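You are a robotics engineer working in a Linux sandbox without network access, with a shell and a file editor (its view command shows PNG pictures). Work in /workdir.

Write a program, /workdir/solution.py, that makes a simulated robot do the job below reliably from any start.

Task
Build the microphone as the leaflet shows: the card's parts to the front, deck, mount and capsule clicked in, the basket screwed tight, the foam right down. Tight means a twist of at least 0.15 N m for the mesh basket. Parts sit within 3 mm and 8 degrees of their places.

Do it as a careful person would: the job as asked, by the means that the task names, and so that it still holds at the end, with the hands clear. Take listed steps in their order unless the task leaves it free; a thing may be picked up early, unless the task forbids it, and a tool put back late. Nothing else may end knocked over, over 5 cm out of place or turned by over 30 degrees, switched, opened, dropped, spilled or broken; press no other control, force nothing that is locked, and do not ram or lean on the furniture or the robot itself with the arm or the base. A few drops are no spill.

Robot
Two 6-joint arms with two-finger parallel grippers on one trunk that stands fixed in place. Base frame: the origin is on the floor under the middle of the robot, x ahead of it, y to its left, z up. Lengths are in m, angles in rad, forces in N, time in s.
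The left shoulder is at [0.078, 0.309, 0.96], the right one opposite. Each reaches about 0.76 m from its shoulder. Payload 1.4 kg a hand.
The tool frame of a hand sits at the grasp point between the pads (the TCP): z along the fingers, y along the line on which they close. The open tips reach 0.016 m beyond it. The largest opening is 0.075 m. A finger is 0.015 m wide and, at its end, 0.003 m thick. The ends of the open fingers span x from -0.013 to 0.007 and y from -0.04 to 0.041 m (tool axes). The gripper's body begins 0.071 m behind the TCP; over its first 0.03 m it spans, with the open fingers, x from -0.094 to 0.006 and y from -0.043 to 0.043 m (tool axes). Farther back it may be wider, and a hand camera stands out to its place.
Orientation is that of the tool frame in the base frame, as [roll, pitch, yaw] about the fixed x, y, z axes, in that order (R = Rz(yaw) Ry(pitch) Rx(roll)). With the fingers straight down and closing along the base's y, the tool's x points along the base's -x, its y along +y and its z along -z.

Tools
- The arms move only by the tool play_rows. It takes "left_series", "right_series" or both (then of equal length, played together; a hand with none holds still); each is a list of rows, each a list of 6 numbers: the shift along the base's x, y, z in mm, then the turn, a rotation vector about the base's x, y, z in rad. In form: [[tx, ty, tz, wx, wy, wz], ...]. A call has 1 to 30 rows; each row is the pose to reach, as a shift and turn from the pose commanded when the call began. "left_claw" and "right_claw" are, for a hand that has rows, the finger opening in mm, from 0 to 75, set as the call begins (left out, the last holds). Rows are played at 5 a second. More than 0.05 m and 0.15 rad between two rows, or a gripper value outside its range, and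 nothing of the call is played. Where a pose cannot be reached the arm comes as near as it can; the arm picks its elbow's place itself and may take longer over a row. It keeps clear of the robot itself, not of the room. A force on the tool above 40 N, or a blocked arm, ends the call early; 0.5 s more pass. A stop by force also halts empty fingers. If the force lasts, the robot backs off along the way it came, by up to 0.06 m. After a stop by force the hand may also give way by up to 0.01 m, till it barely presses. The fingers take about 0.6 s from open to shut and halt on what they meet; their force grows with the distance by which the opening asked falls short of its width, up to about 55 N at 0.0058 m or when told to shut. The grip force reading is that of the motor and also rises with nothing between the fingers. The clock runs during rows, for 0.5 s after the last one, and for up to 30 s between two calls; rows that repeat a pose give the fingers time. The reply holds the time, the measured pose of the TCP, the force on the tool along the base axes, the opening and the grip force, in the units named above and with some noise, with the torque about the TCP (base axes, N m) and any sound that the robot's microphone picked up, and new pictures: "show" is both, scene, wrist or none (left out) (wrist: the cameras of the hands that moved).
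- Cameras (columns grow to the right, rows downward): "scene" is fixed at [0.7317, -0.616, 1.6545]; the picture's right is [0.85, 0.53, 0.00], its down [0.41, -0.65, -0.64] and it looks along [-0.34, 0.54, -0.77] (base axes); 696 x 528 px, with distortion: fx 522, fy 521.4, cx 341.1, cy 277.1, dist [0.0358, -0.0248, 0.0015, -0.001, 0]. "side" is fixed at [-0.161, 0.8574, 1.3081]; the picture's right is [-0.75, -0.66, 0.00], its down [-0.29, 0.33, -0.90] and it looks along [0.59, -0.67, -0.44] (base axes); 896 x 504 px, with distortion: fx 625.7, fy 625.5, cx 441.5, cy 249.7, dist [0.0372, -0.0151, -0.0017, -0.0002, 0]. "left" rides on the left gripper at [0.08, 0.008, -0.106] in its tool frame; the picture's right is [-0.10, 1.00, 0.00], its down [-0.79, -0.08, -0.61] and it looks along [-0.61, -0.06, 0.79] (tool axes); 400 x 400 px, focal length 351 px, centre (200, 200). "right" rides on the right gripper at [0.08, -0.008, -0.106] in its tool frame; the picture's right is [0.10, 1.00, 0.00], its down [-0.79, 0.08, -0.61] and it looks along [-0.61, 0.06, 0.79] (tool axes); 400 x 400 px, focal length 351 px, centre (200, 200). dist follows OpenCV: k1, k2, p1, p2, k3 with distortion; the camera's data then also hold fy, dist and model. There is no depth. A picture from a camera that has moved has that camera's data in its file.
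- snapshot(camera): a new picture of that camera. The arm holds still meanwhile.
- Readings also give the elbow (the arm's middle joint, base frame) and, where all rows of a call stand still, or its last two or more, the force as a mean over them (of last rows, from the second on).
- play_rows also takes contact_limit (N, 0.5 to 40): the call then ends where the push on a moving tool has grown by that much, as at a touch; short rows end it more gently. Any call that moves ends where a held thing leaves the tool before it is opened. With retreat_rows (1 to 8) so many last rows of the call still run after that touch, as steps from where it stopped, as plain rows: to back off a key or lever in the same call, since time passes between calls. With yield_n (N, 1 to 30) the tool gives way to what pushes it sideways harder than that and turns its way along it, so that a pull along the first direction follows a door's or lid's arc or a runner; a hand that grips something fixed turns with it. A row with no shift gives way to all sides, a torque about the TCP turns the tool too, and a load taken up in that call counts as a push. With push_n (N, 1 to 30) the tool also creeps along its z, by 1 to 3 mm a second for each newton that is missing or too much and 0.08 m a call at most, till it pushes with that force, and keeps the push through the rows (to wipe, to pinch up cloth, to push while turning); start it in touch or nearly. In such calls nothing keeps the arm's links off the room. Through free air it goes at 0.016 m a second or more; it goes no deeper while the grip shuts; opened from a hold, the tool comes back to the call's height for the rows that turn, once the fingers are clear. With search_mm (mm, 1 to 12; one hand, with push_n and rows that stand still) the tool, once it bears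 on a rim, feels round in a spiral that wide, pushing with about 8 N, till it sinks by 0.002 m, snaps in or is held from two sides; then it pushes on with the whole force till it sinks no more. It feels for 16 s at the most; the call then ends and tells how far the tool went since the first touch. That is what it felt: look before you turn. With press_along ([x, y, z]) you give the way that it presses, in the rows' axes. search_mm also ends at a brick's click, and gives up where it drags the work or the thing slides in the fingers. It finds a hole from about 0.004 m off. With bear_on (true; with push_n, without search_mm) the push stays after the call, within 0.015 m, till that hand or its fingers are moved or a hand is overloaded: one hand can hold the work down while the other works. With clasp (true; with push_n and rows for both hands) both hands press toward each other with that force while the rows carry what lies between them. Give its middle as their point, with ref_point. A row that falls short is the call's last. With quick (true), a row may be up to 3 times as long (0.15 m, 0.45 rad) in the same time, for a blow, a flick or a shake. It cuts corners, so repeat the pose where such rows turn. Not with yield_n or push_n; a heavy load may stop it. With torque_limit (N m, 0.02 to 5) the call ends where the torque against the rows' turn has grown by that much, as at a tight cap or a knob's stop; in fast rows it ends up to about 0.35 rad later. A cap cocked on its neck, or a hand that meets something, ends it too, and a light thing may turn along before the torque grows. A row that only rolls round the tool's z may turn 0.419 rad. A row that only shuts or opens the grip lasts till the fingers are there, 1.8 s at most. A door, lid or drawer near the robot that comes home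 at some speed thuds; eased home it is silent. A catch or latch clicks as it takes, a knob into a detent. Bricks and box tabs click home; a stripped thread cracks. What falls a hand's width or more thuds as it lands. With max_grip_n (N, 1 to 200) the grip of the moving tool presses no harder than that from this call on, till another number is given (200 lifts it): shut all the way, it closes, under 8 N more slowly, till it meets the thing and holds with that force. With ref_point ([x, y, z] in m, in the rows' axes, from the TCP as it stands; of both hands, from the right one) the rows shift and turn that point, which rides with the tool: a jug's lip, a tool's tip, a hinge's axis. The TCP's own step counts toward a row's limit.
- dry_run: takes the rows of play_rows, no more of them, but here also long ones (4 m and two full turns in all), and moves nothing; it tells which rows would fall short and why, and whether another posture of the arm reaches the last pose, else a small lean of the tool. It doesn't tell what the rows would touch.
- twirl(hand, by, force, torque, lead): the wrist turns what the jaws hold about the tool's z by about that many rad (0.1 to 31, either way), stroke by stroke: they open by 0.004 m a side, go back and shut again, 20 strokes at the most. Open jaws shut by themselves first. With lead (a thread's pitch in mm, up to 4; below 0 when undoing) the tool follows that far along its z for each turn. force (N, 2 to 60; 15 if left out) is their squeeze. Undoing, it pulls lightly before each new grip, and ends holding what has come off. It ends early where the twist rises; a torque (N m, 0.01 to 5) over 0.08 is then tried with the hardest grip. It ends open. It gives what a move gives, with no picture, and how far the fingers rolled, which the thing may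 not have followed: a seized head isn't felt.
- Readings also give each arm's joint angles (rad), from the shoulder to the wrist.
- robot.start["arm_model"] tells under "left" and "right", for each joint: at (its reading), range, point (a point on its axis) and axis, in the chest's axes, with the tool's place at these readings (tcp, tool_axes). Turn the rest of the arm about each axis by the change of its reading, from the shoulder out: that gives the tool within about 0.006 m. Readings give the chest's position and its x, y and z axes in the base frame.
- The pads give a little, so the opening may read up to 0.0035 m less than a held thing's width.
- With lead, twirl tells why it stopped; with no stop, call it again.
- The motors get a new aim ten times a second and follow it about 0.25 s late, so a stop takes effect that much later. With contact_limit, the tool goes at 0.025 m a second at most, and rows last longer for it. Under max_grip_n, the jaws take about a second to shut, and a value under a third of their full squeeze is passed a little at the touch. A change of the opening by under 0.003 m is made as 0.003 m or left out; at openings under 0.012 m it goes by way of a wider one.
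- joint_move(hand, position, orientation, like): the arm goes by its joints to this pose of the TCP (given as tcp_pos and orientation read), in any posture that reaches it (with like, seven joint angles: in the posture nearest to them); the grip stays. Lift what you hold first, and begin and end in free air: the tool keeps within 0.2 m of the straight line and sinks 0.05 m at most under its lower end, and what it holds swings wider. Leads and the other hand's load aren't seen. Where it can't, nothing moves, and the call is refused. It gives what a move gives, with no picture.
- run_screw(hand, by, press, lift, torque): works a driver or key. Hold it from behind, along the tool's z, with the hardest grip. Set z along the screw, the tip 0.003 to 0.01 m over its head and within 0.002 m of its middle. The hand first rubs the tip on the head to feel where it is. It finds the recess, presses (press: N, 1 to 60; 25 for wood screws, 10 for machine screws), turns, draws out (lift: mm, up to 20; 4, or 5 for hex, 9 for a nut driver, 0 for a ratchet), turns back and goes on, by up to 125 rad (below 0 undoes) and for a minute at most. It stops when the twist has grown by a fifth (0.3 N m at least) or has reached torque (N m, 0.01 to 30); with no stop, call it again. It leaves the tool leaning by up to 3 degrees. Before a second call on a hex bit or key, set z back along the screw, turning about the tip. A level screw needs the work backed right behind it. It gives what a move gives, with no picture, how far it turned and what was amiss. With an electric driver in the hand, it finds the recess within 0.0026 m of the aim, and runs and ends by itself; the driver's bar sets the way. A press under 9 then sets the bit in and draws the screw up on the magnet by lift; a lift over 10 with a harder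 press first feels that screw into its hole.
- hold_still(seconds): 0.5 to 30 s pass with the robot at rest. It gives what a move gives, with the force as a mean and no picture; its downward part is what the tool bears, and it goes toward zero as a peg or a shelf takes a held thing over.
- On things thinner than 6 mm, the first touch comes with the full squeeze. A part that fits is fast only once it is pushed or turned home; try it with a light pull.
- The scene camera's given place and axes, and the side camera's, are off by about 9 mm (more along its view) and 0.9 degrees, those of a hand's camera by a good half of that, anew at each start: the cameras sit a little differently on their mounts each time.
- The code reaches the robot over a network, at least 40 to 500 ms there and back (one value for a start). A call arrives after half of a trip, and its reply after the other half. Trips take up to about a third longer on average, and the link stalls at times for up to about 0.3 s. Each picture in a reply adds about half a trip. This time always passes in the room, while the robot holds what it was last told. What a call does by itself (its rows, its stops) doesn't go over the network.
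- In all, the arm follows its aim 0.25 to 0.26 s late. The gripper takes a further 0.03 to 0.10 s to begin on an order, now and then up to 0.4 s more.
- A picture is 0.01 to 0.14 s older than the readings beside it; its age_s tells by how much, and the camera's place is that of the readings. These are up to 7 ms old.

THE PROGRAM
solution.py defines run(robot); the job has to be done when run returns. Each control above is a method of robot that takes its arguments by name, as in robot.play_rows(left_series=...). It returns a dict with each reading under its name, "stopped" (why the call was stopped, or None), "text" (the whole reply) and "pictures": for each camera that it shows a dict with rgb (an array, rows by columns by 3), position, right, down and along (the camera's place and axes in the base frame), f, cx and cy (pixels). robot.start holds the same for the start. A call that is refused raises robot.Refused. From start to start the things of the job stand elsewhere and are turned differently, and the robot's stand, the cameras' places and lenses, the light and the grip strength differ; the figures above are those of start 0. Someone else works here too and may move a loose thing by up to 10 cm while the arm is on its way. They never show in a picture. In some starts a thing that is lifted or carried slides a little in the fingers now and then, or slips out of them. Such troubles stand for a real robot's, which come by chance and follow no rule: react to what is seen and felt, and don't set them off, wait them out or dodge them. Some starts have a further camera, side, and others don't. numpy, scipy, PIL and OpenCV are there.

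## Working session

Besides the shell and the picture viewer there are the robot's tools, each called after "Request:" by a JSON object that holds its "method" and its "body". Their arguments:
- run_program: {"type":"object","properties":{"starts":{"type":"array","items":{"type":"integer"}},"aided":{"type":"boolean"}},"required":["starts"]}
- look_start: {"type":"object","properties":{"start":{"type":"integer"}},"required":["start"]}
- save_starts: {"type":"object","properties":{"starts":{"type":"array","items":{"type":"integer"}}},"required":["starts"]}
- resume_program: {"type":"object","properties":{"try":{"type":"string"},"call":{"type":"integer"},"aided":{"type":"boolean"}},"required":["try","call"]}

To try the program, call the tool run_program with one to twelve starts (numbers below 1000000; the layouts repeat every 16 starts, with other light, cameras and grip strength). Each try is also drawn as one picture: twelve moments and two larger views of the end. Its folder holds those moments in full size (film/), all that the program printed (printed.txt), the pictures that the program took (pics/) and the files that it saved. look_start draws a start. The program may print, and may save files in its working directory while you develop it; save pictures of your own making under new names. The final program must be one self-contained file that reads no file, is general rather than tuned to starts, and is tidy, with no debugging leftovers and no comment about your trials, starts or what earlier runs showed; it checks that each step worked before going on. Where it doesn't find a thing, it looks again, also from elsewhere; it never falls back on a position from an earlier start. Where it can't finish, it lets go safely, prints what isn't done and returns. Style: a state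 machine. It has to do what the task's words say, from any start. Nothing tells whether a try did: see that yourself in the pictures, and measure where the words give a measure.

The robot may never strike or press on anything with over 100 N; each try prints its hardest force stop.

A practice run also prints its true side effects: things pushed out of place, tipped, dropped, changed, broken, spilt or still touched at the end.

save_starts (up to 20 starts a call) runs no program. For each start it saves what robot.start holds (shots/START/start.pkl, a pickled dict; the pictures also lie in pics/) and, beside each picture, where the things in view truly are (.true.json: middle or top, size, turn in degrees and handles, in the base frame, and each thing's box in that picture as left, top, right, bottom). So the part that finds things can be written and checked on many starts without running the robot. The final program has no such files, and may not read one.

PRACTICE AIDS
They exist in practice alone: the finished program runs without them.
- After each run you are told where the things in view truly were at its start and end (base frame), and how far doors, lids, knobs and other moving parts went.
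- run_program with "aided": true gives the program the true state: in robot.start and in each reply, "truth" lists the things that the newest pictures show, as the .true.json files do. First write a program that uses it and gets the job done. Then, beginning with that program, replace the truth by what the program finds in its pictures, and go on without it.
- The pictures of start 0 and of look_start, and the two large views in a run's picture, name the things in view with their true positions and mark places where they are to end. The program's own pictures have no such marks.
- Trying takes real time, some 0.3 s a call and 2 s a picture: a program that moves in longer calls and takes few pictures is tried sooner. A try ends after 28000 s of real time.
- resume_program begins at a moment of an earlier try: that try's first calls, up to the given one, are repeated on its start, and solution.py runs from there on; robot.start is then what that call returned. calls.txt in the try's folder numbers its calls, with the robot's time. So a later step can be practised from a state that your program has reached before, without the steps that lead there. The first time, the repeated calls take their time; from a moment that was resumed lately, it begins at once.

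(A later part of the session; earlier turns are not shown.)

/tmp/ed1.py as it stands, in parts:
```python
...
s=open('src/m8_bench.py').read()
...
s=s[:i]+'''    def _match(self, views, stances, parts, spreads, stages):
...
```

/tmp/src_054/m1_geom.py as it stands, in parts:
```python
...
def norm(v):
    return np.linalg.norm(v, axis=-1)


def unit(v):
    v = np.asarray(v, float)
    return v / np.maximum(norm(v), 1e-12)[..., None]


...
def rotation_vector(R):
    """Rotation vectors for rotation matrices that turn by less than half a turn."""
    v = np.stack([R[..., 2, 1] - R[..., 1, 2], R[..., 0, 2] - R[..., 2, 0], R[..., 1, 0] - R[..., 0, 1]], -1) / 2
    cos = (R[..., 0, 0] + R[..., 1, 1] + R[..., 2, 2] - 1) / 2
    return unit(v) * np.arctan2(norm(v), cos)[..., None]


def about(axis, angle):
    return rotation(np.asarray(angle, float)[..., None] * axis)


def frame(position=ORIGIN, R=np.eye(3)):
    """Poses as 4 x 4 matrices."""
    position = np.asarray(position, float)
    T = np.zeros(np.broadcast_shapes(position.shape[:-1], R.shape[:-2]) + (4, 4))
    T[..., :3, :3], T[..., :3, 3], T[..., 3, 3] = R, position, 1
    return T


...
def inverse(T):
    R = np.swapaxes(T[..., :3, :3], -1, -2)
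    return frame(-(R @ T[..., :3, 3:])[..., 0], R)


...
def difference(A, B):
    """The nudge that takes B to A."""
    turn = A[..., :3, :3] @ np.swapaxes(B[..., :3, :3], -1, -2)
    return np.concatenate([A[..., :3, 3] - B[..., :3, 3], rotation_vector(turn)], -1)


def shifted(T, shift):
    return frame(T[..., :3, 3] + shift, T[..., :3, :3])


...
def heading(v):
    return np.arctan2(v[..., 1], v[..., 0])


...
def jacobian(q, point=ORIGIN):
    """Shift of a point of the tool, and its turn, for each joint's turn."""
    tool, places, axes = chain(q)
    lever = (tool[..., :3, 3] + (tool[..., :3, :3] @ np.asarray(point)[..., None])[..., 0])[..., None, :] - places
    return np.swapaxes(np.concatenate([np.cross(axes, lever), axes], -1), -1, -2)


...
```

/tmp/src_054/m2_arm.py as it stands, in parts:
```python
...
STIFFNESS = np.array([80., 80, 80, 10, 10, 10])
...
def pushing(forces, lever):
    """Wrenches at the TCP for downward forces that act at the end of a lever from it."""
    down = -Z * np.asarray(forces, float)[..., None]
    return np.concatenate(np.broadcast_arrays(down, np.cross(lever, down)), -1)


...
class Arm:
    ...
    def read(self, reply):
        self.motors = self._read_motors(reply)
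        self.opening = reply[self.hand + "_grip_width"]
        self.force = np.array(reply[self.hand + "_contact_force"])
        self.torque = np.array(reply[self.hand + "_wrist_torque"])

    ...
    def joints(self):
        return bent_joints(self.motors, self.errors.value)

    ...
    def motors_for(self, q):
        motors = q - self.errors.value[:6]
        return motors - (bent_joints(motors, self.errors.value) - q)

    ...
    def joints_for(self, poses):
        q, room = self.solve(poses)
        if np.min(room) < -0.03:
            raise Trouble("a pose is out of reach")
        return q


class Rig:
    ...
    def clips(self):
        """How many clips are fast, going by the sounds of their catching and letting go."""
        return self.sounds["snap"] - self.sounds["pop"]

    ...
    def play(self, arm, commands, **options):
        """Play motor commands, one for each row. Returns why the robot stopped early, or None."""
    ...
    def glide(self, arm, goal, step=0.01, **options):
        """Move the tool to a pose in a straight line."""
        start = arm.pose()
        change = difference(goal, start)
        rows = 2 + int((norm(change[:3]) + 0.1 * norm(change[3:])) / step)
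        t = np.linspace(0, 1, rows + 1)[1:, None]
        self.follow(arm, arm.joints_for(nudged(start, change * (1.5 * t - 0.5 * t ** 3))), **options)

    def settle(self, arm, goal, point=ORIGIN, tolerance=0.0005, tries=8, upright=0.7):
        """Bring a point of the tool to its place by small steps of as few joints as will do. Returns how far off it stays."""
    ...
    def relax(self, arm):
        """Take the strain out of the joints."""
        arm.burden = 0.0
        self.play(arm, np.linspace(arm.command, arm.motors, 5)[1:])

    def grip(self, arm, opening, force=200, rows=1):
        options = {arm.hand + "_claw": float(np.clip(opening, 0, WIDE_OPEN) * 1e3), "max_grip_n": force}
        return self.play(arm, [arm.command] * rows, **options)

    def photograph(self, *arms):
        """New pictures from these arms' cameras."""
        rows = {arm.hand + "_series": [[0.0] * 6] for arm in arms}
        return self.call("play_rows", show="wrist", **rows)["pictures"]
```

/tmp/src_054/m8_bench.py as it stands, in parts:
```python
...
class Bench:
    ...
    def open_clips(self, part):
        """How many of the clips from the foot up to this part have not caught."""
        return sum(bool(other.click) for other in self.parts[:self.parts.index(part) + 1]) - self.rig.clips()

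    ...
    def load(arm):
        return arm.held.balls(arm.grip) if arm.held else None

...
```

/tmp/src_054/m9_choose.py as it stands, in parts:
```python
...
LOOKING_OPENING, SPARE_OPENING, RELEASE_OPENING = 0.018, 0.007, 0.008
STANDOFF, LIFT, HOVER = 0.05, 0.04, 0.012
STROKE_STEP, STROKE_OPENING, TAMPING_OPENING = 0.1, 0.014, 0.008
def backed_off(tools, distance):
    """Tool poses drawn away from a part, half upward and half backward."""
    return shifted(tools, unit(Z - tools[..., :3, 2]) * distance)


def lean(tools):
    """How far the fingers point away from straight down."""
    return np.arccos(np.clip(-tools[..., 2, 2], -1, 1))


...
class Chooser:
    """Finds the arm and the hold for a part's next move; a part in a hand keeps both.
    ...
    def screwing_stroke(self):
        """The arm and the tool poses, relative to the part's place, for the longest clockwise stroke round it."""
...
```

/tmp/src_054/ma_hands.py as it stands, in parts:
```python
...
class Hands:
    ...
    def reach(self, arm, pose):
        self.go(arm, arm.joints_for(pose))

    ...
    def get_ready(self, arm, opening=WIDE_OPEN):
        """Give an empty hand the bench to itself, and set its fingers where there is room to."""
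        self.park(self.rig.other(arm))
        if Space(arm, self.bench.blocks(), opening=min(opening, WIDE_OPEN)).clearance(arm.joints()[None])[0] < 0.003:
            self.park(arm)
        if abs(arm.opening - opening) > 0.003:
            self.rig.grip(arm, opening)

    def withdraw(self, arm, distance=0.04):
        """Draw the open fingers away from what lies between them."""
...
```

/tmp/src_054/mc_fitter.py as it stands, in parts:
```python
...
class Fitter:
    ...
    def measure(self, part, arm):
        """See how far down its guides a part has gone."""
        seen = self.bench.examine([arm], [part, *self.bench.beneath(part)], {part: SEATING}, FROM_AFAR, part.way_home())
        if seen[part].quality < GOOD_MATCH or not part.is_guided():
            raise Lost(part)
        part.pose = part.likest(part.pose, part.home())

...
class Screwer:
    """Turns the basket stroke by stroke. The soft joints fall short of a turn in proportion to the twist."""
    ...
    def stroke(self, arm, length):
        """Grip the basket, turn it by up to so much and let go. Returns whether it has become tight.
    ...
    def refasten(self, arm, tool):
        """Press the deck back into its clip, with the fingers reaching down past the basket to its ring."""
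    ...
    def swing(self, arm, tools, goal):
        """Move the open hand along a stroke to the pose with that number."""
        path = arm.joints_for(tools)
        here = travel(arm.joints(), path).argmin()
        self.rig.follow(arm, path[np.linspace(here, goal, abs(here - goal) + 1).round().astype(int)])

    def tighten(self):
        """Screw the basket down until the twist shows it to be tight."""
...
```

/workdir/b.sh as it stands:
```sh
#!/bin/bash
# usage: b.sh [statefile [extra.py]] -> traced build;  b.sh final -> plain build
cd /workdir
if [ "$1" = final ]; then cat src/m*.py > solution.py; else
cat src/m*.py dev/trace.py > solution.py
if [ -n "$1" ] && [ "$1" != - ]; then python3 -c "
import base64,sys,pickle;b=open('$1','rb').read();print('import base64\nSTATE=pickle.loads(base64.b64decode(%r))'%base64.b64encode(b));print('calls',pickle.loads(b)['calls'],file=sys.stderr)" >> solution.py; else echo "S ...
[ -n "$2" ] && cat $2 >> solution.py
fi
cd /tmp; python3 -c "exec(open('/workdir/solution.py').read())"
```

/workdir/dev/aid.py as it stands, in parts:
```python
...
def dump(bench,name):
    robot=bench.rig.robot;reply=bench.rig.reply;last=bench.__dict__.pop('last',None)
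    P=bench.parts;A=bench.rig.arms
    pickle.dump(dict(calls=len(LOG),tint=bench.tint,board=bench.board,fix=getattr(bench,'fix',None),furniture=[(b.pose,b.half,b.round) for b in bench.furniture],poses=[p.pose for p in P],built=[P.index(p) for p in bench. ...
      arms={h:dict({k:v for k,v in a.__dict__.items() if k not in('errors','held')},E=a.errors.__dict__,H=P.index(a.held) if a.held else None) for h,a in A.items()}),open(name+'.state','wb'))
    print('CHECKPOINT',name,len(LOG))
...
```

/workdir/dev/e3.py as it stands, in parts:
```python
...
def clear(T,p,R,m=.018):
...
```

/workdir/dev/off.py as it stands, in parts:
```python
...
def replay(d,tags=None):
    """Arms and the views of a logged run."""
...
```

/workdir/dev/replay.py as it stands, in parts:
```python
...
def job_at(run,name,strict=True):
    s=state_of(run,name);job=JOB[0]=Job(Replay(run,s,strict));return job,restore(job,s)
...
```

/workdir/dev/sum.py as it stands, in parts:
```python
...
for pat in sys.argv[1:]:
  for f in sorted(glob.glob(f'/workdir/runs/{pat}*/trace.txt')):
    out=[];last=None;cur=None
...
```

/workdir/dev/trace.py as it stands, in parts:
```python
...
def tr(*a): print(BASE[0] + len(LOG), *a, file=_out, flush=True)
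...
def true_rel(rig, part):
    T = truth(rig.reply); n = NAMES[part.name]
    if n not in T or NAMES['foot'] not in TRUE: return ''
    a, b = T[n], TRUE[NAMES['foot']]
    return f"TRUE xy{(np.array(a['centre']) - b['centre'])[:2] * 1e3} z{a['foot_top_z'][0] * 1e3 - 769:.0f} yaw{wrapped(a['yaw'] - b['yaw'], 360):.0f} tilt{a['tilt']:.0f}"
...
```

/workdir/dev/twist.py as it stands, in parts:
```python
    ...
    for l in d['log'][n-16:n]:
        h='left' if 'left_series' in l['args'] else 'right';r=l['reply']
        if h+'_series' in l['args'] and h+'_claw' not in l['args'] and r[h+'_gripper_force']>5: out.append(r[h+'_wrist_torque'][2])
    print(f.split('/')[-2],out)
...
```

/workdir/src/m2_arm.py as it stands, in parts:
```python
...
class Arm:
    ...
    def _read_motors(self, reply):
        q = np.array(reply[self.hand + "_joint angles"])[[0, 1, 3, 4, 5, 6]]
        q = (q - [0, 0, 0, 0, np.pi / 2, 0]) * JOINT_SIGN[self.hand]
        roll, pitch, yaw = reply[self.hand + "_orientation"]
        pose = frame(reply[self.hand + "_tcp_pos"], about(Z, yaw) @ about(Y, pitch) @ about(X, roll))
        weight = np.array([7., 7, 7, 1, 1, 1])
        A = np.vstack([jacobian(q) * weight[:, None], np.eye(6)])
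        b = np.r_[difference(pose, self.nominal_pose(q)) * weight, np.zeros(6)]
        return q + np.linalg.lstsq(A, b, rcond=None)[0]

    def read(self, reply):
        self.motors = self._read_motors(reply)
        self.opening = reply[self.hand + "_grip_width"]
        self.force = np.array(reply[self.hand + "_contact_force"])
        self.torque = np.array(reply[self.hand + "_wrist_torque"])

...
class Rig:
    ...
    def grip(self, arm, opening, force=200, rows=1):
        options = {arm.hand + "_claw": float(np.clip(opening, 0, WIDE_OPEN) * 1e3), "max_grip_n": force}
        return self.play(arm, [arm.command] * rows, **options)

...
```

```bash
cd /workdir && cat > dev/pops.py <<'E'
"""usage: pops.py PREFIX...: the wrench before each pop, and at the end of the tightening"""
import pickle,sys,glob,re,numpy as np
np.set_printoptions(precision=0,suppress=True,linewidth=200)
for pat in sys.argv[1:]:
 for f in sorted(glob.glob(f'/workdir/runs/{pat}*/trace.txt')):
    txt=open(f).read(); S=[(int(a),float(b),c,d) for a,b,c,d in re.findall(r'(\d+)\s+stroke (\S+) (True|False)(.*)',txt)]
    if not S: continue
    try: d=pickle.load(open(f.replace('trace.txt','log.pkl'),'rb'))
    except Exception: continue
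    L=d['log']
    for k,(n,turned,tight,rest) in enumerate(S):
        steps=[];pop=False;i=n-d['base']-1
        h='left' if 'left_series' in L[i]['args'] else 'right'
        j=i-1
        while h+'_claw' not in L[j]['args']: j-=1
        for l in L[j+1:i-1]:
            r=l['reply'];p='pop' in str(r.get('heard'));pop|=p
            steps.append(f"{r[h+'_wrist_torque'][2]*100:.0f}{'P' if p else ''}")
        if pop or tight=='True': print(f.split('/')[-2][1:].replace('_start','/'),h[0],turned,'TIGHT' if tight=='True' else 'pop  ','Tz',' '.join(steps[-6:]),'| short',' '.join(rest.split()[-5:]))
E
python3 dev/pops.py 049 05
```

```text
49/65 l 16.5 pop   Tz 8 0 7 8 7P -3 | short 7 5 7 5 deck-1
49/65 l 19.4 TIGHT Tz 21 25 26 22 27 38 | short 28 28 27 36 deck-1
49/66 l 18.1 pop   Tz 2 3 6 1 -2P -6 | short 6 8 4 2 deck-2
49/66 l 19.2 TIGHT Tz 15 19 25 24 23 39 | short 23 25 23 44 deck-2
49/67 r 18.4 pop   Tz 4 3 3 1 4P 0 | short 3 2 4 4 deck0
49/67 r 18.9 pop   Tz 18 19 19 22 11P -1 | short 15 21 20 24 deck-2
49/67 r 19.0 pop   Tz 21 22 25 25 4P -10 | short 23 26 26 24 deck-4
49/67 r 19.2 TIGHT Tz 7 4 12 18 32 | short 7 12 28 37 deck-4
49/68 r 18.3 pop   Tz 5 3 4 6 -2P -2 | short 4 4 2 4 deck0
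49/68 r 19.1 TIGHT Tz 18 18 21 24 19 35 | short 24 25 30 42 deck-1
49/74 r 19.0 TIGHT Tz 23 22 26 23 22 32 | short 23 24 21 35 deck-1
50/69 l 19.4 TIGHT Tz 24 17 26 24 24 39 | short 26 18 18 35 deck-1
50/70 l 19.6 pop   Tz 12 19 16 22 10P -10 | short 8 12 16 13 deck-2
50/70 l 19.9 TIGHT Tz 21 21 24 16 26 45 | short 21 16 26 42 deck-2
50/71 r 18.9 TIGHT Tz 26 24 24 26 31 38 | short 27 25 23 38 deck-1
50/72 r 18.2 pop   Tz 4 5 6 3 2P -2 | short 1 1 3 -2 deck-1
50/72 r 18.8 pop   Tz 12 17 14 15 1P -7 | short 14 13 15 18 deck-1
50/72 r 19.0 pop   Tz 5 20 22 16 6P -12 | short 13 23 22 21 deck-2
50/72 r 19.2 pop   Tz 14 13 21 25 8P -7 | short 20 21 27 27 deck-2
50/72 r 19.3 TIGHT Tz 19 27 27 | short 30 30 39 deck-3
50/75 r 18.6 pop   Tz 11 13 16 21 5P -1 | short 6 13 14 14 deck-1
50/75 r 19.0 pop   Tz 29 26 27 34 11P -1 | short 20 17 17 31 deck-2
50/75 r 19.0 TIGHT Tz 31 33 | short 28 36 deck-2
50/78 r 1.8 pop   Tz 2 3 1 2 5P 0 | short 4 3 1 4 deck1
50/78 r 18.2 pop   Tz 4 -2 3 0 0P -3 | short 2 2 2 2 deck1
50/78 r 18.6 pop   Tz 18 21 16 18 2P 1 | short 15 13 15 19 deck0
50/78 r 18.8 pop   Tz 24 24 29 30 12P -4 | short 27 27 30 29 deck-1
50/78 r 18.8 pop   Tz 19 11P -9 | short 24 deck-2
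50/78 r 18.8 TIGHT Tz 23 22 37 | short 25 26 43 deck-2
51/72 r 18.2 pop   Tz 5 2 5 0 4P -8 | short 7 2 5 2 deck1
51/72 r 18.7 pop   Tz 17 24 21 19 8P -5 | short 15 19 20 18 deck-1
51/72 r 18.9 TIGHT Tz 21 25 26 26 35 48 | short 26 22 32 59 deck0
51/78 r 18.3 pop   Tz 9 2 2 1 5P -2 | short 5 -2 -0 1 deck0
51/78 r 18.9 TIGHT Tz 21 21 23 24 22 37 | short 26 22 26 39 deck0
51/80 r 18.7 pop   Tz 4 6 10 10 4P -6 | short 1 0 7 7 deck0
51/80 r 19.1 pop   Tz 18 13 14 21 3P -2 | short 9 10 16 21 deck0
51/80 r 19.2 TIGHT Tz 19 21 39 | short 25 28 32 deck0
51/81 l 19.0 TIGHT Tz 19 26 28 30 34 39 | short 29 30 31 40 deck0
51/82 l 20.1 pop   Tz 15 21 22 8P -2 | short 14 25 23 deck-2
51/82 l 20.2 TIGHT Tz 4 10 19 30 | short 6 19 24 33 deck-2
51/83 r 18.4 pop   Tz 6 10 6 6 3P 0 | short 5 6 5 7 deck-1
51/83 r 18.7 pop   Tz 4 2 5 10 8P -2 | short 6 6 9 13 deck-2
51/83 r 19.1 pop   Tz 8 4 11 16 12P -2 | short 11 6 10 17 deck-2
51/83 r 19.3 TIGHT Tz 22 25 23 23 25 34 | short 31 32 29 43 deck-3
52/87 r 19.0 TIGHT Tz 22 25 24 23 23 40 | short 23 22 25 42 deck-1
52/89 r 18.7 pop   Tz 4 6 3 4 3P -1 | short -4 1 -4 1 deck1
52/89 r 19.9 TIGHT Tz 15 20 18 25 31 44 | short 19 22 30 40 deck1
52/92 r 19.3 TIGHT Tz 4 13 7 21 25 47 | short 5 20 30 46 deck0
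52/93 l 18.9 pop   Tz 22 18 19 24 8P -9 | short 12 12 20 15 deck-3
52/93 l 19.0 pop   Tz 22 24 28 27 -1P -7 | short 19 16 24 19 deck-5
52/93 l 19.1 TIGHT Tz 30 41 | short 27 40 deck-5
52/95 l 18.0 pop   Tz 2P -3 | short deck-2
52/95 l 18.9 TIGHT Tz 25 19 25 27 22 37 | short 19 23 21 40 deck-2
52/97 l 19.5 pop   Tz 24 27 27 40 13P 2 | short 15 24 20 33 deck-2
52/97 l 19.6 TIGHT Tz 33 47 | short 32 46 deck-3
53/108 r 18.9 pop   Tz 19 20 24 24 5P -10 | short 21 23 23 25 deck0
53/108 r 19.0 TIGHT Tz 21 21 41 | short 19 17 43 deck1
53/98 l 19.6 pop   Tz 30 25 32 31 14P -5 | short 25 23 35 32 deck-1
53/98 l 19.7 TIGHT Tz 35 52 | short 34 61 deck0
```

```bash
cd /workdir && cat dev/replay.py | head -40; cat > dev/pops2.py <<'E'
import pickle,sys,glob,re,numpy as np
exec(open('/workdir/src/m1_geom.py').read())
np.set_printoptions(precision=1,suppress=True,linewidth=200)
def pose(r,h):
    ro,p,y=r[h+'_orientation']; return frame(r[h+'_tcp_pos'],about(Z,y)@about(Y,p)@about(X,ro))
for pat in sys.argv[1:]:
 for f in sorted(glob.glob(f'/workdir/runs/{pat}*/trace.txt')):
    txt=open(f).read(); S=[(int(a),float(b),c,d) for a,b,c,d in re.findall(r'(\d+)\s+stroke (\S+) (True|False)(.*)',txt)]
    if not S: continue
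    d=pickle.load(open(f.replace('trace.txt','log.pkl'),'rb'));L=d['log']
    for k,(n,turned,tight,rest) in enumerate(S[-5:]):
        i=n-d['base']-1;h='left' if 'left_series' in L[i]['args'] else 'right';j=i-1
        while h+'_claw' not in L[j]['args']: j-=1
        T0=pose(L[j]['reply'],h);print(f.split('/')[-2],turned,'squeeze',L[j]['args']['max_grip_n'],'w',L[j]['reply'][h+'_grip_width'],'gf',L[j]['reply'][h+'_gripper_force'],'lean',round(np.degrees(np.arccos(-T0[2,2]))))
        for l in L[j+1:i-1]:
            r=l['reply'];T=pose(r,h);D=T@inverse(T0);yaw=heading(D[:2,0]);tilt=rotation_vector(about(Z,-yaw)@D[:3,:3])
            print('    ',f'{yaw*1e3:.0f}','dpos',(T[:3,3]-T0[:3,3])*1e3,'tilt',tilt[:2]*1e3,'F',np.array(r[h+'_contact_force']),'T',np.array(r[h+'_wrist_torque'])*10,r[h+'_grip_width'],r.get('heard') or '')
E
python3 dev/pops2.py 051_start83 | cut -c1-130
```

```text
"""usage: replay.py RUN [STATEFILE]: feeds a logged run's replies to the current code (as long as its calls are the same)."""
import glob,pickle,sys,os
for _f in sorted(glob.glob('/workdir/src/m*.py')): exec(compile(open(_f).read(),_f,'exec'))
os.makedirs('/tmp/rp',exist_ok=True);os.chdir('/tmp/rp')
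exec(compile(open('/workdir/dev/trace.py').read(),'trace','exec'))
class Diverged(BaseException): pass
class Replay:
    class Refused(Exception): pass
    def __init__(s,run,state=None,strict=True):
        s.d=pickle.load(open(f'/workdir/runs/{run}/log.pkl','rb'));s.n=0 if state is None else state['calls']-s.d['base'];s.strict=strict
        s.start=s.d['log'][s.n-1]['reply'] if s.n else s.d['start']
    def __getattr__(s,name):
        def f(**k):
            if s.n>=len(s.d['log']): raise Diverged('end')
            l=s.d['log'][s.n];s.n+=1
            if l['name']!=name or set(k)!=set(l['args']) or s.strict and any(np.shape(k[x])!=np.shape(l['args'][x]) for x in k): raise Diverged(s.n+s.d['base'])
            return l['reply']
        return f
def state_of(run,name): return pickle.load(open(glob.glob(f'/workdir/runs/{run}/c{name}*.state')[0],'rb'))
def job_at(run,name,strict=True):
    s=state_of(run,name);job=JOB[0]=Job(Replay(run,s,strict));return job,restore(job,s)
def play(job,state):
    try: job.run(state)
    except Diverged as e: print('diverged',e)
if __name__=='__main__' and len(sys.argv)>1 and sys.argv[0].endswith('replay.py'):
    if len(sys.argv)>2: play(*job_at(sys.argv[1],sys.argv[2]))
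    else: JOB[0]=Job(Replay(sys.argv[1]));play(JOB[0],State.SURVEY)
    print(open('/tmp/rp/trace.txt').read())
051_start83 18.0 squeeze 14 w 0.0449 gf 14.0 lean 17
     -191 dpos [-0.8  0.3 -1.1] tilt [10.5 13.8] F [ 0.1 -0.3  6.8] T [ 0.2 -0.5  0.7] 0.0449 
     -390 dpos [-2.3  0.5 -1. ] tilt [26.5 29.8] F [-0.6  0.   5.9] T [-0.9  0.7  0.1] 0.0449 
     -587 dpos [-3.6  1.6 -0.8] tilt [39.1 46.3] F [-1.1 -2.4  4.8] T [-0.3  0.7  0.2] 0.0449 
     -794 dpos [-4.   1.8 -0.5] tilt [47.  66.7] F [-0.8 -0.4  6.7] T [-0.3  1.3  0.4] 0.0449 
     -990 dpos [-4.7  2.4 -0.3] tilt [51.3 85.6] F [1.3 0.5 8. ] T [-0.2  1.7  0.7] 0.0449 
     -1190 dpos [-4.9  3.  -0.3] tilt [ 45.8 104.7] F [0.5 0.2 8.2] T [-0.1  1.   0.6] 0.0449 
051_start83 18.4 squeeze 25 w 0.0444 gf 21.8 lean 17
     -33 dpos [-0.9 -0.3 -2.7] tilt [1.5 1.7] F [-4.6 -4.3  6.8] T [-0.1  1.2  0.5] 0.0444 
     -71 dpos [-1.2  0.1 -2.5] tilt [9.  1.8] F [ 0.7 -0.3 12.1] T [-0.8  1.7  0.5] 0.0444 
     -114 dpos [-1.9  0.3 -2.7] tilt [14.4  2.1] F [-2.5 -1.9  9. ] T [-0.5  1.3  0.6] 0.0441 
     -156 dpos [-2.1  0.1 -2.6] tilt [19.9  4.5] F [-1.9 -1.6  9.7] T [-1.   1.6  0. ] 0.0441 
     -196 dpos [-2.3  0.2 -2.5] tilt [26.5  4.2] F [ 0.   0.1 12.1] T [-0.7  1.7  0.5] 0.0441 
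     -231 dpos [-2.7  0.3 -2.3] tilt [34.6  5.7] F [ 1.6  0.  11.5] T [-0.6  1.9  0.5] 0.0441 
     -273 dpos [-3.   0.3 -2.4] tilt [42.7  7.2] F [ 0.4 -0.9  9.9] T [-0.5  2.1  0.7] 0.0441 
     -316 dpos [-3.5  0.3 -2.2] tilt [51.7  9.1] F [-1.2 -2.8 11. ] T [0.3 3.4 0.6] 0.0441 
     -353 dpos [-3.8  0.2 -2.3] tilt [60.3 11.8] F [-1.5 -1.6 10.8] T [-0.3  2.2  1. ] 0.0441 
     -395 dpos [-4.3  0.1 -2.2] tilt [69.3 13.7] F [-0.7 -1.8 10.3] T [-0.4  3.3  0.6] 0.0441 
     -433 dpos [-4.4  0.1 -2. ] tilt [76.6 16.9] F [ 0.9 -0.5 11.7] T [-0.4  3.   0.6] 0.0441 
     -471 dpos [-5.4 -0.4 -2.3] tilt [82.7 20.6] F [-2.6 -2.4  8. ] T [0.2 2.  0.3] 0.0441 pop
     -446 dpos [-5.1  0.3 -2.5] tilt [79.7 22.4] F [ 2.2  1.8 14.1] T [0.1 2.5 0. ] 0.0441 
051_start83 18.7 squeeze 25 w 0.0444 gf 22.6 lean 17
     -27 dpos [-1.2  0.2 -2.5] tilt [1.1 2.6] F [-2.5 -3.8  7.3] T [-0.5  1.2  0.2] 0.0444 
     -72 dpos [-2.1  0.9 -2.8] tilt [7.3 3.2] F [-1.6 -1.8  9.7] T [-0.5  0.9  0.7] 0.0444 
     -111 dpos [-2.5  1.  -2.7] tilt [18.4  2.9] F [-1.8 -2.3  9.8] T [-0.6  1.3  0.7] 0.0444 
     -154 dpos [-2.7  1.  -2.4] tilt [25.4  1.9] F [ 0.1 -0.3 11.3] T [-0.4  2.5  0.4] 0.0444 
     -194 dpos [-2.9  1.  -2.5] tilt [31.8  4.7] F [-1.1 -0.7 11.6] T [-0.8  1.6  0.2] 0.0444 
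     -231 dpos [-2.9  0.5 -2.5] tilt [39.4  5. ] F [-1.5 -2.  10.3] T [-0.6  2.4  0.5] 0.0444 
     -267 dpos [-3.6  1.  -2.4] tilt [48.2  4.8] F [-1.  -2.2 10.6] T [-0.7  2.9  1. ] 0.0444 
     -306 dpos [-4.4  0.2 -2.7] tilt [53.7  7.2] F [-1.5 -1.8  9.1] T [0.  2.2 0.8] 0.0444 pop
     -286 dpos [-4.1  0.7 -2.8] tilt [48.7 11.2] F [ 4.4  2.9 14.5] T [-0.5  3.7 -0.2] 0.0441 
051_start83 19.1 squeeze 25 w 0.0449 gf 21.8 lean 17
     -27 dpos [-0.6 -0.1 -1.9] tilt [0.3 4.3] F [ 3.5  3.  14.2] T [-0.8  1.5  1.1] 0.0449 
     -68 dpos [-1.5  0.  -2.1] tilt [7.3 3.2] F [-0.4 -0.8 10.4] T [-1.3  1.5  1.2] 0.0449 
     -104 dpos [-1.9  0.  -2.2] tilt [14.  3.] F [-1.5 -2.3  9.6] T [-0.7  1.6  1.1] 0.0449 
     -142 dpos [-2.   0.  -2.1] tilt [21.5  3.2] F [ 0.5  0.5 11.6] T [-1.   2.   1.5] 0.0449 
     -179 dpos [-2.3 -0.1 -2.4] tilt [31.3  3.3] F [-2.4 -2.3  9.1] T [-1.5  2.1  1.8] 0.0449 
     -219 dpos [-2.8  0.2 -2.7] tilt [41.1  3.5] F [ 0.9 -0.8 10.6] T [-1.5  2.9  1.9] 0.0449 
     -268 dpos [-3.1  0.2 -3.7] tilt [44.9  7.2] F [-1.4 -1.8 10.1] T [-1.5  3.2  0.8] 0.0447 
     -314 dpos [-4.   0.5 -4.8] tilt [51.3 10. ] F [-1.4 -2.1  9.9] T [-0.8  2.8  0.4] 0.0444 
     -350 dpos [-4.4  0.7 -5.3] tilt [59.5 13.7] F [-0.7 -2.1 10.8] T [-1.3  3.5  1.1] 0.0441 
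     -382 dpos [-4.7  0.8 -5.5] tilt [67.8 17.3] F [ 0.8 -0.5 10.3] T [-1.4  3.8  1.6] 0.0438 
     -423 dpos [-5.8  0.8 -5.9] tilt [69.8 20.2] F [-1.4 -2.7  9.7] T [-1.4  2.9  1.2] 0.0438 pop
     -399 dpos [-5.4  1.5 -5.7] tilt [66.4 22.8] F [ 3.8  3.4 15. ] T [-0.2  3.2 -0.2] 0.0438 
051_start83 19.3 squeeze 25 w 0.0444 gf 21.8 lean 17
     -17 dpos [-0.6 -0.6 -2.7] tilt [2.4 2.1] F [-2.7 -2.7  8. ] T [-0.1  0.5  2.1] 0.0444 
     -53 dpos [-1.3 -0.1 -2.6] tilt [9.8 0.1] F [-2.  -2.3  9.4] T [-0.3  0.8  2.1] 0.0444 
     -93 dpos [-1.8  0.2 -2.5] tilt [18.1 -1.4] F [-1.  -1.8 10.8] T [-0.3  1.2  2.2] 0.0444 
     -130 dpos [-2.4  0.3 -2.8] tilt [22.6 -1.5] F [-1.  -2.   9.7] T [-1.   1.6  2.5] 0.0444 
     -170 dpos [-2.6  0.2 -2.9] tilt [32.7 -2.2] F [-2.9 -2.6  8.4] T [-1.2  1.7  2.3] 0.0444 
     -209 dpos [-2.7  0.  -2.8] tilt [43.6 -4.6] F [-0.9 -2.  10.9] T [-1.1  1.7  2.3] 0.0447 
     -252 dpos [-2.9  0.4 -2.5] tilt [52.6 -2.7] F [ 1.5  1.8 14. ] T [-1.   2.5  2.5] 0.0447 
     -278 dpos [-2.9 -0.2 -3. ] tilt [59.9 -6.7] F [-4.5 -4.9  8.6] T [-0.6  1.7  3.4] 0.0447 
```

```bash
cd /workdir && cat > dev/pops3.py <<'E'
"""joint-level view of the twisting steps (replayed)"""
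import sys;sys.argv0=sys.argv[:];exec(open('/workdir/dev/replay.py').read().split("if __name__")[0])
DRAW[0]=False
ROWS=[]
_tw=Screwer.twist
def tw(self,arm,first,last,push):
    m0=arm.motors.copy();axis=self.basket.pose[:3,3];T0=arm.pose()
    tool=frame(axis)@turned(Z,-last)@frame(-axis)@T0;q=arm.joints_for(tool);tgt=arm.motors_for(q)
    _tw(self,arm,first,last,push)
    d=difference(arm.pose(),tool);R=tool[:3,:3]
    ROWS.append(dict(run=RUN,push=push,step=tgt-m0,lead=arm.command-tgt,err=arm.motors-tgt,d=d,tool=tool,q=q,lag=arm.lag.copy(),turned=self.turned,last=last,hand=arm.hand,F=arm.force,T=arm.torque))
Screwer.twist=tw
for RUN in sys.argv[1:]:
    f=sorted(glob.glob(f'/workdir/runs/{RUN}/c*_tighten.state'))[0]
    job,st=job_at(RUN,f.split('/')[-1][1:-6],False)
    try: job.tighten()
    except (Diverged,Trouble) as e: print(RUN,'ended',e)
pickle.dump(ROWS,open('/tmp/rows.pkl','wb'))
E
OMP_NUM_THREADS=1 python3 dev/pops3.py 051_start83 052_start93 052_start87 052_start89 052_start92 052_start95 052_start97 053_start98 053_start108 051_start80 051_start81 051_start82 051_start72; python3 - <<'E'
import pickle,numpy as np
np.set_printoptions(precision=0,suppress=True,linewidth=200)
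R=pickle.load(open('/tmp/rows.pkl','rb'))
for r in [r for r in R if r['run']=='051_start83'][-52:-22]:
    print(r['push'],'step',r['step']*1e3,'lead',r['lead']*1e3,'err',r['err']*1e3,'tool-axes turn',r['tool'][:3,:3].T@r['d'][3:]*1e3)
print(r['lag']*1e3)
for run in dict.fromkeys(r['run'] for r in R):
  for p in (8,12):
    S=[r for r in R if r['run']==run and r['push']==p and r['last']>.02]
    if S: print(run,p,len(S),'err',np.mean([r['err'] for r in S],0)*1e3,'lead',np.mean([r['lead'] for r in S],0)*1e3,'turn',np.mean([r['tool'][:3,:3].T@r['d'][3:] for r in S],0)*1e3,'shift',np.round(np.mean([r['d'][:3] for r in S],0)*1e4))
E
```

```text
8 step [  2.  11. -18.  33.  47. 206.] lead [ 0. 39. 27. 12. -1.  0.] err [-0.  5. -7.  7. -2. -9.] tool-axes turn [ 2.  6. -9.]
8 step [  1.  14. -23.  44.  40. 208.] lead [ 0. 39. 26.  8. -1.  0.] err [ -0.   7. -10.   8.  -3.  -7.] tool-axes turn [ 2.  6. -8.]
8 step [ -0.  17. -27.  52.  31. 208.] lead [ 0. 39. 26.  4. -1.  1.] err [ -1.  11. -17.  15.  -1.  -6.] tool-axes turn [ 8.  6. -7.]
8 step [ -1.  18. -29.  57.  19. 207.] lead [ 0. 39. 25. -2. -1.  1.] err [-0.  3. -4.  3.  0. -9.] tool-axes turn [ 3.  1. -9.]
8 step [  0. -19.  30. -59.  24. 205.] lead [ 0. 39. 26.  6.  5. -1.] err [  0.   2.   3.  -1.  -2. -10.] tool-axes turn [-4.  0. -9.]
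8 step [  1. -17.  28. -55.  34. 213.] lead [ 0. 39. 26.  9.  5. -1.] err [ 1. -7. 12. -8. -4. -9.] tool-axes turn [ -1.  -4. -10.]
8 step [  2. -14.  22. -45.  43. 211.] lead [ 0. 39. 27. 13.  4. -1.] err [  2.  -4.   7.  -5.  -3. -11.] tool-axes turn [ -2.  -3. -13.]
8 step [  3.  -9.  15. -33.  51. 211.] lead [ 0. 39. 27. 15.  2. -0.] err [-1. -7. 11. -8. -1. -6.] tool-axes turn [ 1. -4. -5.]
8 step [  3.  -5.   8. -19.  54. 202.] lead [ 0. 39. 27. 18.  2. -0.] err [-0. -5.  8. -6. -2. -8.] tool-axes turn [-2. -3. -8.]
8 step [  4.  -1.   1.  -5.  58. 204.] lead [ 0. 39. 28. 19.  1. -0.] err [-1.  0. -1.  1. -2. -8.] tool-axes turn [-2.  2. -7.]
12 step [  0.  -4.   6. -12.   4.  41.] lead [ 0. 58. 39.  6.  7. -1.] err [  1.  -2.  14. -10.  -0.  -8.] tool-axes turn [-3.  1. -8.]
12 step [  0.  -4.   7. -14.   5.  50.] lead [ 0. 58. 39.  7.  6. -1.] err [ 1. -4.  6. -5. -2. -9.] tool-axes turn [  1.  -3. -10.]
12 step [  0.  -4.   7. -14.   6.  51.] lead [ 0. 58. 39. 10.  6. -1.] err [ 1. -4.  7. -5. -1. -5.] tool-axes turn [ 1. -1. -7.]
12 step [  0.  -4.   6. -13.   6.  48.] lead [ 0. 58. 39. 12.  5. -0.] err [-1. -4.  5. -4. -1. -5.] tool-axes turn [ 1. -2. -5.]
12 step [  0.  -4.   6. -12.   7.  46.] lead [ 0. 58. 40. 14.  5. -0.] err [ 0. -4.  7. -7. -1. -4.] tool-axes turn [ 3. -3. -5.]
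12 step [  1.  -3.   5. -11.   7.  46.] lead [ 0. 58. 40. 16.  5. -0.] err [ -0.  -6.   8.  -6.  -3. -10.] tool-axes turn [  1.  -4. -10.]
12 step [  1.  -4.   6. -13.   9.  51.] lead [ 0. 58. 40. 19.  5.  0.] err [-1. -6. 11. -9. -3. -8.] tool-axes turn [ 1. -5. -8.]
12 step [  1.  -3.   5. -12.   9.  49.] lead [ 0. 58. 41. 22.  5.  0.] err [ -0.  -8.  12. -11.  -2.  -5.] tool-axes turn [ 3. -6. -6.]
12 step [  1.  -3.   5. -11.   9.  46.] lead [ 0. 58. 41. 25.  4.  1.] err [ -1.  -7.  12. -10.  -4.  -7.] tool-axes turn [ 1. -6. -7.]
12 step [  1.  -3.   5. -11.  10.  48.] lead [ 0. 58. 41. 28.  4.  1.] err [ -1.  -8.  12. -10.  -3.  -5.] tool-axes turn [ 2. -6. -6.]
12 step [  1.  -3.   4. -10.  11.  46.] lead [ 0. 58. 42. 31.  4.  1.] err [-2. -6.  9. -8. -4. -8.] tool-axes turn [ 0. -6. -7.]
12 step [  2.  -3.   4. -10.  12.  48.] lead [ 0. 58. 42. 33.  4.  1.] err [-0. -7. 12. -8. -3. -8.] tool-axes turn [-1. -3. -8.]
12 step [ -1.   2.  -2.   6.  -7. -27.] lead [ 0. 58. 42. 35.  4.  2.] err [ 0.  6. -8.  4. -2.  3.] tool-axes turn [-3.  0.  3.]
12 step [  0.  -4.   6. -12.   4.  41.] lead [ 0. 58. 39.  7.  7. -1.] err [  2.  -1.  12.  -7.  -2. -11.] tool-axes turn [ -5.  -1. -12.]
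12 step [  0.  -5.   8. -16.   6.  55.] lead [ 0. 58. 39.  9.  6. -1.] err [ 2. -4.  8. -7. -0. -6.] tool-axes turn [ 1. -1. -9.]
12 step [  0.  -4.   6. -14.   6.  49.] lead [ 0. 58. 39. 11.  5. -0.] err [-0. -7. 11. -9. -3. -9.] tool-axes turn [  3.  -5. -10.]
12 step [  1.  -4.   6. -14.   7.  50.] lead [ 0. 58. 40. 14.  5.  0.] err [-0. -7. 10. -8. -1. -6.] tool-axes turn [ 3. -3. -7.]
12 step [  1.  -4.   6. -13.   7.  48.] lead [ 0. 58. 40. 17.  5.  0.] err [-1. -4.  7. -5. -2. -7.] tool-axes turn [ 1. -3. -6.]
12 step [  1.  -3.   6. -12.   8.  47.] lead [ 0. 58. 40. 19.  5.  1.] err [ -2.  -7.  11.  -8.  -3. -11.] tool-axes turn [  2.  -4. -10.]
12 step [  1.  -4.   6. -13.   9.  51.] lead [ 0. 58. 41. 23.  5.  1.] err [  1.  -6.   9.  -7.  -3. -12.] tool-axes turn [  1.  -4. -14.]
[[10. 27. 12. 17. 20. 16.]
 [10. 38. 22. 18. 19. 23.]]
051_start83 8 90 err [-0. -1.  3. -2. -2. -6.] lead [ 0. 39. 27. 12.  0. -0.] turn [-1. -1. -6.] shift [-3. -2. -3.]
051_start83 12 39 err [ -0.  -5.  10.  -6.  -3. -15.] lead [ 0. 58. 40. 17.  5.  0.] turn [ -1.  -3. -15.] shift [-3. -2. -5.]
052_start93 8 90 err [-1.  1. -1.  0. -4. -7.] lead [ 0. 42. 30. 38. -2.  0.] turn [-3.  1. -6.] shift [ 1.  1. -3.]
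052_start93 12 32 err [-1. -2.  5. -3. -3. -9.] lead [ 0. 63. 45. 55. 27.  1.] turn [-2. -2. -9.] shift [-1.  1. -3.]
052_start87 8 90 err [-0.  2. -1.  1. -3. -5.] lead [ 0. 49. 31. 45. -2.  0.] turn [-2.  2. -5.] shift [-3.  1. -6.]
052_start87 12 28 err [-0. -1.  2. -1. -4. -9.] lead [ 0. 73. 47. 72.  3.  1.] turn [-3.  1. -9.] shift [-1. -0. -1.]
052_start89 8 90 err [ 0.  3. -1. -1.  2. -7.] lead [ 0. 39. 28. 26.  6. -0.] turn [ 0.  2. -7.] shift [ 6. -2. -8.]
052_start89 12 52 err [-0. -1.  2. -3. -2. -5.] lead [ 0. 58. 43. 41. 16. -0.] turn [-1. -1. -5.] shift [ 1. -0. -2.]
052_start92 8 90 err [-0.  3. -5.  4. -2. -5.] lead [ 0. 45. 30. 42. -2.  0.] turn [-2.  3. -5.] shift [-1.  1. -1.]
052_start92 12 34 err [ -1.   2.  -3.   3.  -5. -11.] lead [ 0. 68. 47. 73.  7.  0.] turn [ -4.   2. -10.] shift [ 0. -0. -2.]
052_start95 8 90 err [-0.  1. -2.  1. -3. -5.] lead [ 0. 44. 30. 41. -4.  0.] turn [-2.  1. -5.] shift [ 1.  1. -2.]
052_start95 12 26 err [-1. -1.  3. -3. -4. -8.] lead [ 0. 67. 46. 68. 17.  0.] turn [-4. -2. -7.] shift [-1.  0. -1.]
052_start97 8 90 err [-0.  3. -3.  2. -2. -5.] lead [ 0. 50. 33. 61. -5.  0.] turn [-1.  2. -5.] shift [ 0. -1. -6.]
052_start97 12 45 err [ -1.   1.  -0.   0.  -5. -10.] lead [ 0. 76. 50. 95.  4.  1.] turn [-4.  0. -9.] shift [-0. -0. -4.]
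053_start98 8 90 err [ 0.  3. -2. -0. -1. -7.] lead [ 0. 44. 28. 25. -0. -0.] turn [-2.  2. -7.] shift [  2.  -2. -10.]
053_start98 12 46 err [ -0.   2.  -3.   2.  -4. -12.] lead [ 0. 66. 43. 43.  5. -0.] turn [ -3.   1. -11.] shift [ 1. -1. -2.]
053_start108 8 90 err [-0.  5. -8.  8. -1. -4.] lead [ 0. 49. 31. 47. -2.  0.] turn [-1.  5. -4.] shift [-3. -3. -2.]
053_start108 12 29 err [ -1.   2.  -4.   3.  -4. -11.] lead [ 0. 74. 46. 71.  4.  0.] turn [ -4.   2. -10.] shift [-1. -2. -1.]
051_start80 8 90 err [ 1.  1. -0.  1.  0. -1.] lead [ 0. 41. 28. 23. -2.  0.] turn [ 1.  1. -3.] shift [-2.  2. -3.]
051_start80 12 34 err [ -0.  -2.   4.  -2.  -2. -10.] lead [ 0. 62. 42. 33. 18.  0.] turn [-2. -2. -9.] shift [-2. -0. -4.]
051_start81 8 90 err [ 0.  2. -3.  1. -1. -5.] lead [ 0. 50. 31. 45. -4.  0.] turn [-1.  1. -5.] shift [ 1. -1. -4.]
051_start81 12 29 err [ -1.  -0.   1.  -2.  -6. -15.] lead [ 0. 75. 46. 67. -4.  1.] turn [ -6.   1. -14.] shift [-0. -0. -2.]
051_start82 8 89 err [-0.  4. -2. -2.  0. -4.] lead [ 0. 43. 28. 25.  1. -0.] turn [-1. -1. -3.] shift [  5.  -8. -10.]
051_start82 12 64 err [-1.  1.  0. -1. -2. -7.] lead [ 0. 65. 43. 41.  5. -1.] turn [-2. -0. -6.] shift [ 1. -2. -3.]
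051_start72 8 90 err [-0.  1. -1.  1. -2. -7.] lead [ 0. 35. 27. 11.  1. -0.] turn [-2.  1. -6.] shift [-1.  0. -2.]
051_start72 12 27 err [ -0.  -4.   6.  -4.  -3. -13.] lead [ 0. 52. 40. 17.  4.  0.] turn [ -1.  -3. -13.] shift [-1. -0. -3.]
```

```bash
cd /workdir && cat > dev/pops4.py <<'E'
import sys;exec(open('/workdir/dev/replay.py').read().split("if __name__")[0])
DRAW[0]=False;np.set_printoptions(precision=0)
ROWS=[]
_tw=Screwer.twist;CUR=[]
def tw(self,arm,first,last,push):
    if not CUR: CUR.append(arm.pose())
    c=self.rig.clips();_tw(self,arm,first,last,push)
    T0=CUR[0];T=arm.pose();D=T@inverse(T0);yaw=heading(D[:2,0]);axis=self.basket.pose[:3,3]
    ref=frame(axis)@turned(Z,yaw)@frame(-axis)@T0;d=difference(T,ref);y=unit(T[:3,1]*[1,1,0]);x=np.cross(y,Z)
    CUR.append((push,d[3:]@y*1e3,d[3:]@x*1e3,d[:3]@x*1e3,d[:3]@y*1e3,d[2]*1e3,self.rig.clips()<c,np.degrees(lean(T0))))
Screwer.twist=tw
_s=Screwer.stroke
def st_(self,arm,length):
    CUR.clear();r=_s(self,arm,length);S=CUR[1:];pop=[i for i,s in enumerate(S) if s[6]]
    if S[0][0]==12 or pop:
        S=S[:pop[0]+1] if pop else S
        print(RUN[1:].replace('_start','/'),f'lean{S[0][7]:.0f}','POP' if pop else 'tight' if r else '-',len(S),'about y',np.array([s[1] for s in S])[-6:],'x',np.array([s[2] for s in S])[-3:],'xyz',np.array(S[-1][3:6]))
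    return r
Screwer.stroke=st_
for RUN in sys.argv[1:]:
    f=sorted(glob.glob(f'/workdir/runs/{RUN}/c*_tighten.state'))[0]
    job,st=job_at(RUN,f.split('/')[-1][1:-6],False)
    try: job.tighten()
    except (Diverged,Trouble) as e: print(RUN,'ended',e)
E
OMP_NUM_THREADS=1 python3 dev/pops4.py 051_start83 052_start93 052_start87 052_start89 052_start92 052_start95 052_start97 053_start98 053_start108 051_start80 051_start81 051_start82 051_start72 051_start78
```

```text
51/83 lean15 POP 12 about y [-17. -22. -28. -34. -39. -42.] x [-30. -32. -33.] xyz [-1.  4. -4.]
51/83 lean15 POP 8 about y [ -7. -10. -13. -17. -21. -24.] x [-19. -24. -25.] xyz [-0.  4. -4.]
51/83 lean15 POP 11 about y [-17. -19. -22. -27. -33. -34.] x [-24. -26. -26.] xyz [-0.  4. -8.]
51/83 lean15 tight 8 about y [ -6.  -7. -12. -18. -22. -26.] x [-27. -31. -39.] xyz [-1.  2. -4.]
52/93 lean25 POP 24 about y [-43. -46. -48. -49. -51. -55.] x [-4. -4. -4.] xyz [-2.  2. -3.]
52/93 lean25 POP 6 about y [ 3.  0. -4. -5. -4. -5.] x [-25. -35. -33.] xyz [-0.  3. -4.]
52/93 lean25 tight 2 about y [-0.  1.] x [ -7. -21.] xyz [-1.  1. -3.]
52/87 lean25 tight 28 about y [-3.  2.  6. 10. 13. 17.] x [-16. -17. -22.] xyz [-2.  3. -4.]
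52/89 lean20 POP 19 about y [-19. -22. -22. -23. -24. -25.] x [-14. -14. -18.] xyz [-1. -1. -3.]
52/89 lean20 tight 33 about y [-30. -30. -30. -30. -31. -24.] x [-36. -37. -41.] xyz [ 1. -3. -7.]
52/92 lean25 tight 34 about y [16. 28. 40. 49. 62. 71.] x [-11. -16. -23.] xyz [-0.  2. -5.]
52/95 lean25 POP 1 about y [1.] x [2.] xyz [-1.  0. -1.]
52/95 lean25 tight 25 about y [-33. -36. -41. -43. -44. -43.] x [-1. -1. -3.] xyz [-1.  2. -2.]
52/97 lean30 - 30 about y [34. 38. 48. 48. 53. 56.] x [-4. -8. -8.] xyz [-0.  2. -5.]
52/97 lean31 POP 13 about y [-24. -27. -29. -36. -41. -43.] x [-4. -7. -3.] xyz [-2.  1. -8.]
52/97 lean29 tight 2 about y [11. 10.] x [ -5. -18.] xyz [-1. -1. -5.]
53/98 lean20 POP 44 about y [27. 33. 38. 46. 55. 63.] x [-21. -25. -26.] xyz [ 3.  3. -7.]
53/98 lean20 tight 2 about y [ 3. -1.] x [ -4. -14.] xyz [-1. -0. -3.]
53/108 lean25 POP 26 about y [36. 42. 48. 50. 55. 59.] x [ -8. -10.  -7.] xyz [-2.  1. -2.]
53/108 lean25 tight 3 about y [11. 11.  8.] x [  1.  -0. -12.] xyz [-2.  2. -2.]
51/80 lean20 POP 18 about y [-27. -29. -31. -31. -34. -33.] x [ -8. -10. -12.] xyz [-2.  3. -4.]
51/80 lean20 POP 13 about y [-14. -11. -14. -14. -19. -21.] x [-13. -17. -19.] xyz [-1.  3. -5.]
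51/80 lean20 tight 3 about y [ 1. -3. -1.] x [ -5. -12. -18.] xyz [-1.  0. -3.]
51/81 lean24 tight 29 about y [13. 15. 16. 20. 22. 22.] x [-13. -13. -14.] xyz [ 1.  2. -5.]
51/82 lean20 - 1 about y [3.] x [2.] xyz [-1. -0. -3.]
51/82 lean20 - 55 about y [-25. -22. -19. -18. -16. -16.] x [-10.  -9.  -9.] xyz [ 8. -2. -5.]
51/82 lean20 POP 4 about y [7. 5. 3. 0.] x [ 0. -0. -2.] xyz [-1.  0. -4.]
51/82 lean21 tight 4 about y [ 5.  3. -2. -7.] x [-1. -5. -8.] xyz [ 0. -0. -5.]
51/72 lean15 POP 6 about y [  2.   0.  -4.  -4.  -7. -10.] x [ -7. -10. -12.] xyz [ 1.  1. -3.]
51/72 lean15 POP 15 about y [-26. -33. -39. -44. -51. -52.] x [-31. -32. -37.] xyz [-1.  3. -3.]
51/72 lean15 tight 6 about y [  2.  -0.  -4.  -9. -12. -16.] x [-18. -22. -28.] xyz [-1.  1. -3.]
51/78 lean15 POP 9 about y [ -4.  -5.  -9. -12. -15. -19.] x [-15. -18. -19.] xyz [-1.  0. -3.]
51/78 lean15 tight 17 about y [-25. -29. -32. -35. -41. -43.] x [-27. -31. -39.] xyz [-0.  1. -3.]
```

```bash
cd /workdir; ls runs/051_start83/*tighten.state; cat > dev/x_pop.py <<'E'

DRAW[0] = False
def _exp(self):
    basket, rig = self.basket, self.rig
    arm, holds = Chooser(self.bench, basket).screwing_stroke(); middle = len(holds) // 2
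    self.hands.get_ready(arm, self.width + LOOKING_OPENING)
    self.hands.reach(arm, backed_off(shifted(holds[middle], basket.pose[:3, 3]), STANDOFF))
    self.fitter.measure(basket, arm)
    tools = shifted(holds, basket.pose[:3, 3]); rig.glide(arm, tools[middle])
    for _ in range(3):
        self.swing(arm, tools, 0); rig.settle(arm, tools[0], tolerance=0.0007, tries=3); self.stroke(arm, (len(tools) - 1) * STROKE_STEP)
    self.swing(arm, tools, middle)
    y = unit(tools[middle][:3, 1] * [1, 1, 0]); x = np.cross(y, Z); O = np.zeros(3)
    kinds = dict(pull=(np.r_[Z, O], 3), mx=(np.r_[O, x], .1), mx_=(np.r_[O, -x], .1), my=(np.r_[O, y], .1), my_=(np.r_[O, -y], .1), fx=(np.r_[x, O], 2), fx_=(np.r_[-x, O], 2), fy=(np.r_[y, O], 1.5), fy_=(np.r_[-y, O], 1.5))
    for push in (4, 16):
        for name, (w, unit_) in kinds.items():
            if name == 'pull' and push > 4: continue
            rig.settle(arm, tools[middle], tolerance=0.0007, tries=3)
            rig.grip(arm, 0, 25); q = arm.joints(); T0 = arm.pose(); c = rig.clips(); out = []
            for level in range(0, 9):
                wrench = pushing(push * (name != 'pull'), basket.pose[:3, 3] - T0[:3, 3]) + w * unit_ * level
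                cmd = arm.motors_for(q) + jacobian(q).T @ wrench / STIFFNESS
                rig.play(arm, [(cmd + arm.command) / 2, cmd, cmd])
                d = difference(arm.pose(), T0); out.append(f'{(d @ w) * 1e3:.0f}')
                if rig.clips() < c or abs(d @ w) > (0.012 if norm(w[:3]) else 0.09): break
            tr('EXP', 'push', push, name, 'level', round(level * unit_, 2), 'POP' if rig.clips() < c else 'held', ' '.join(out), 'F', arm.force, 'T', arm.torque * 10)
            rig.relax(arm); rig.grip(arm, self.width + STROKE_OPENING, rows=3)
            if self.bench.open_clips(basket) > 0:
                try: self.refasten(arm, tools[middle])
                except Trouble:
                    rig.photograph(arm); tr('STUCK', true_rel(rig, basket.base)); raise Stop
            if abs(d @ w) > 0.005 and norm(w[:3]):
                self.hands.withdraw(arm, STANDOFF); self.fitter.measure(basket, arm); tools = shifted(holds, basket.pose[:3, 3]); rig.glide(arm, tools[middle])
    raise Stop
Screwer.tighten = _exp
E
./b.sh runs/051_start83/c*_tighten.state dev/x_pop.py
```

```text
runs/051_start83/c0531_tighten.statecalls 531
```

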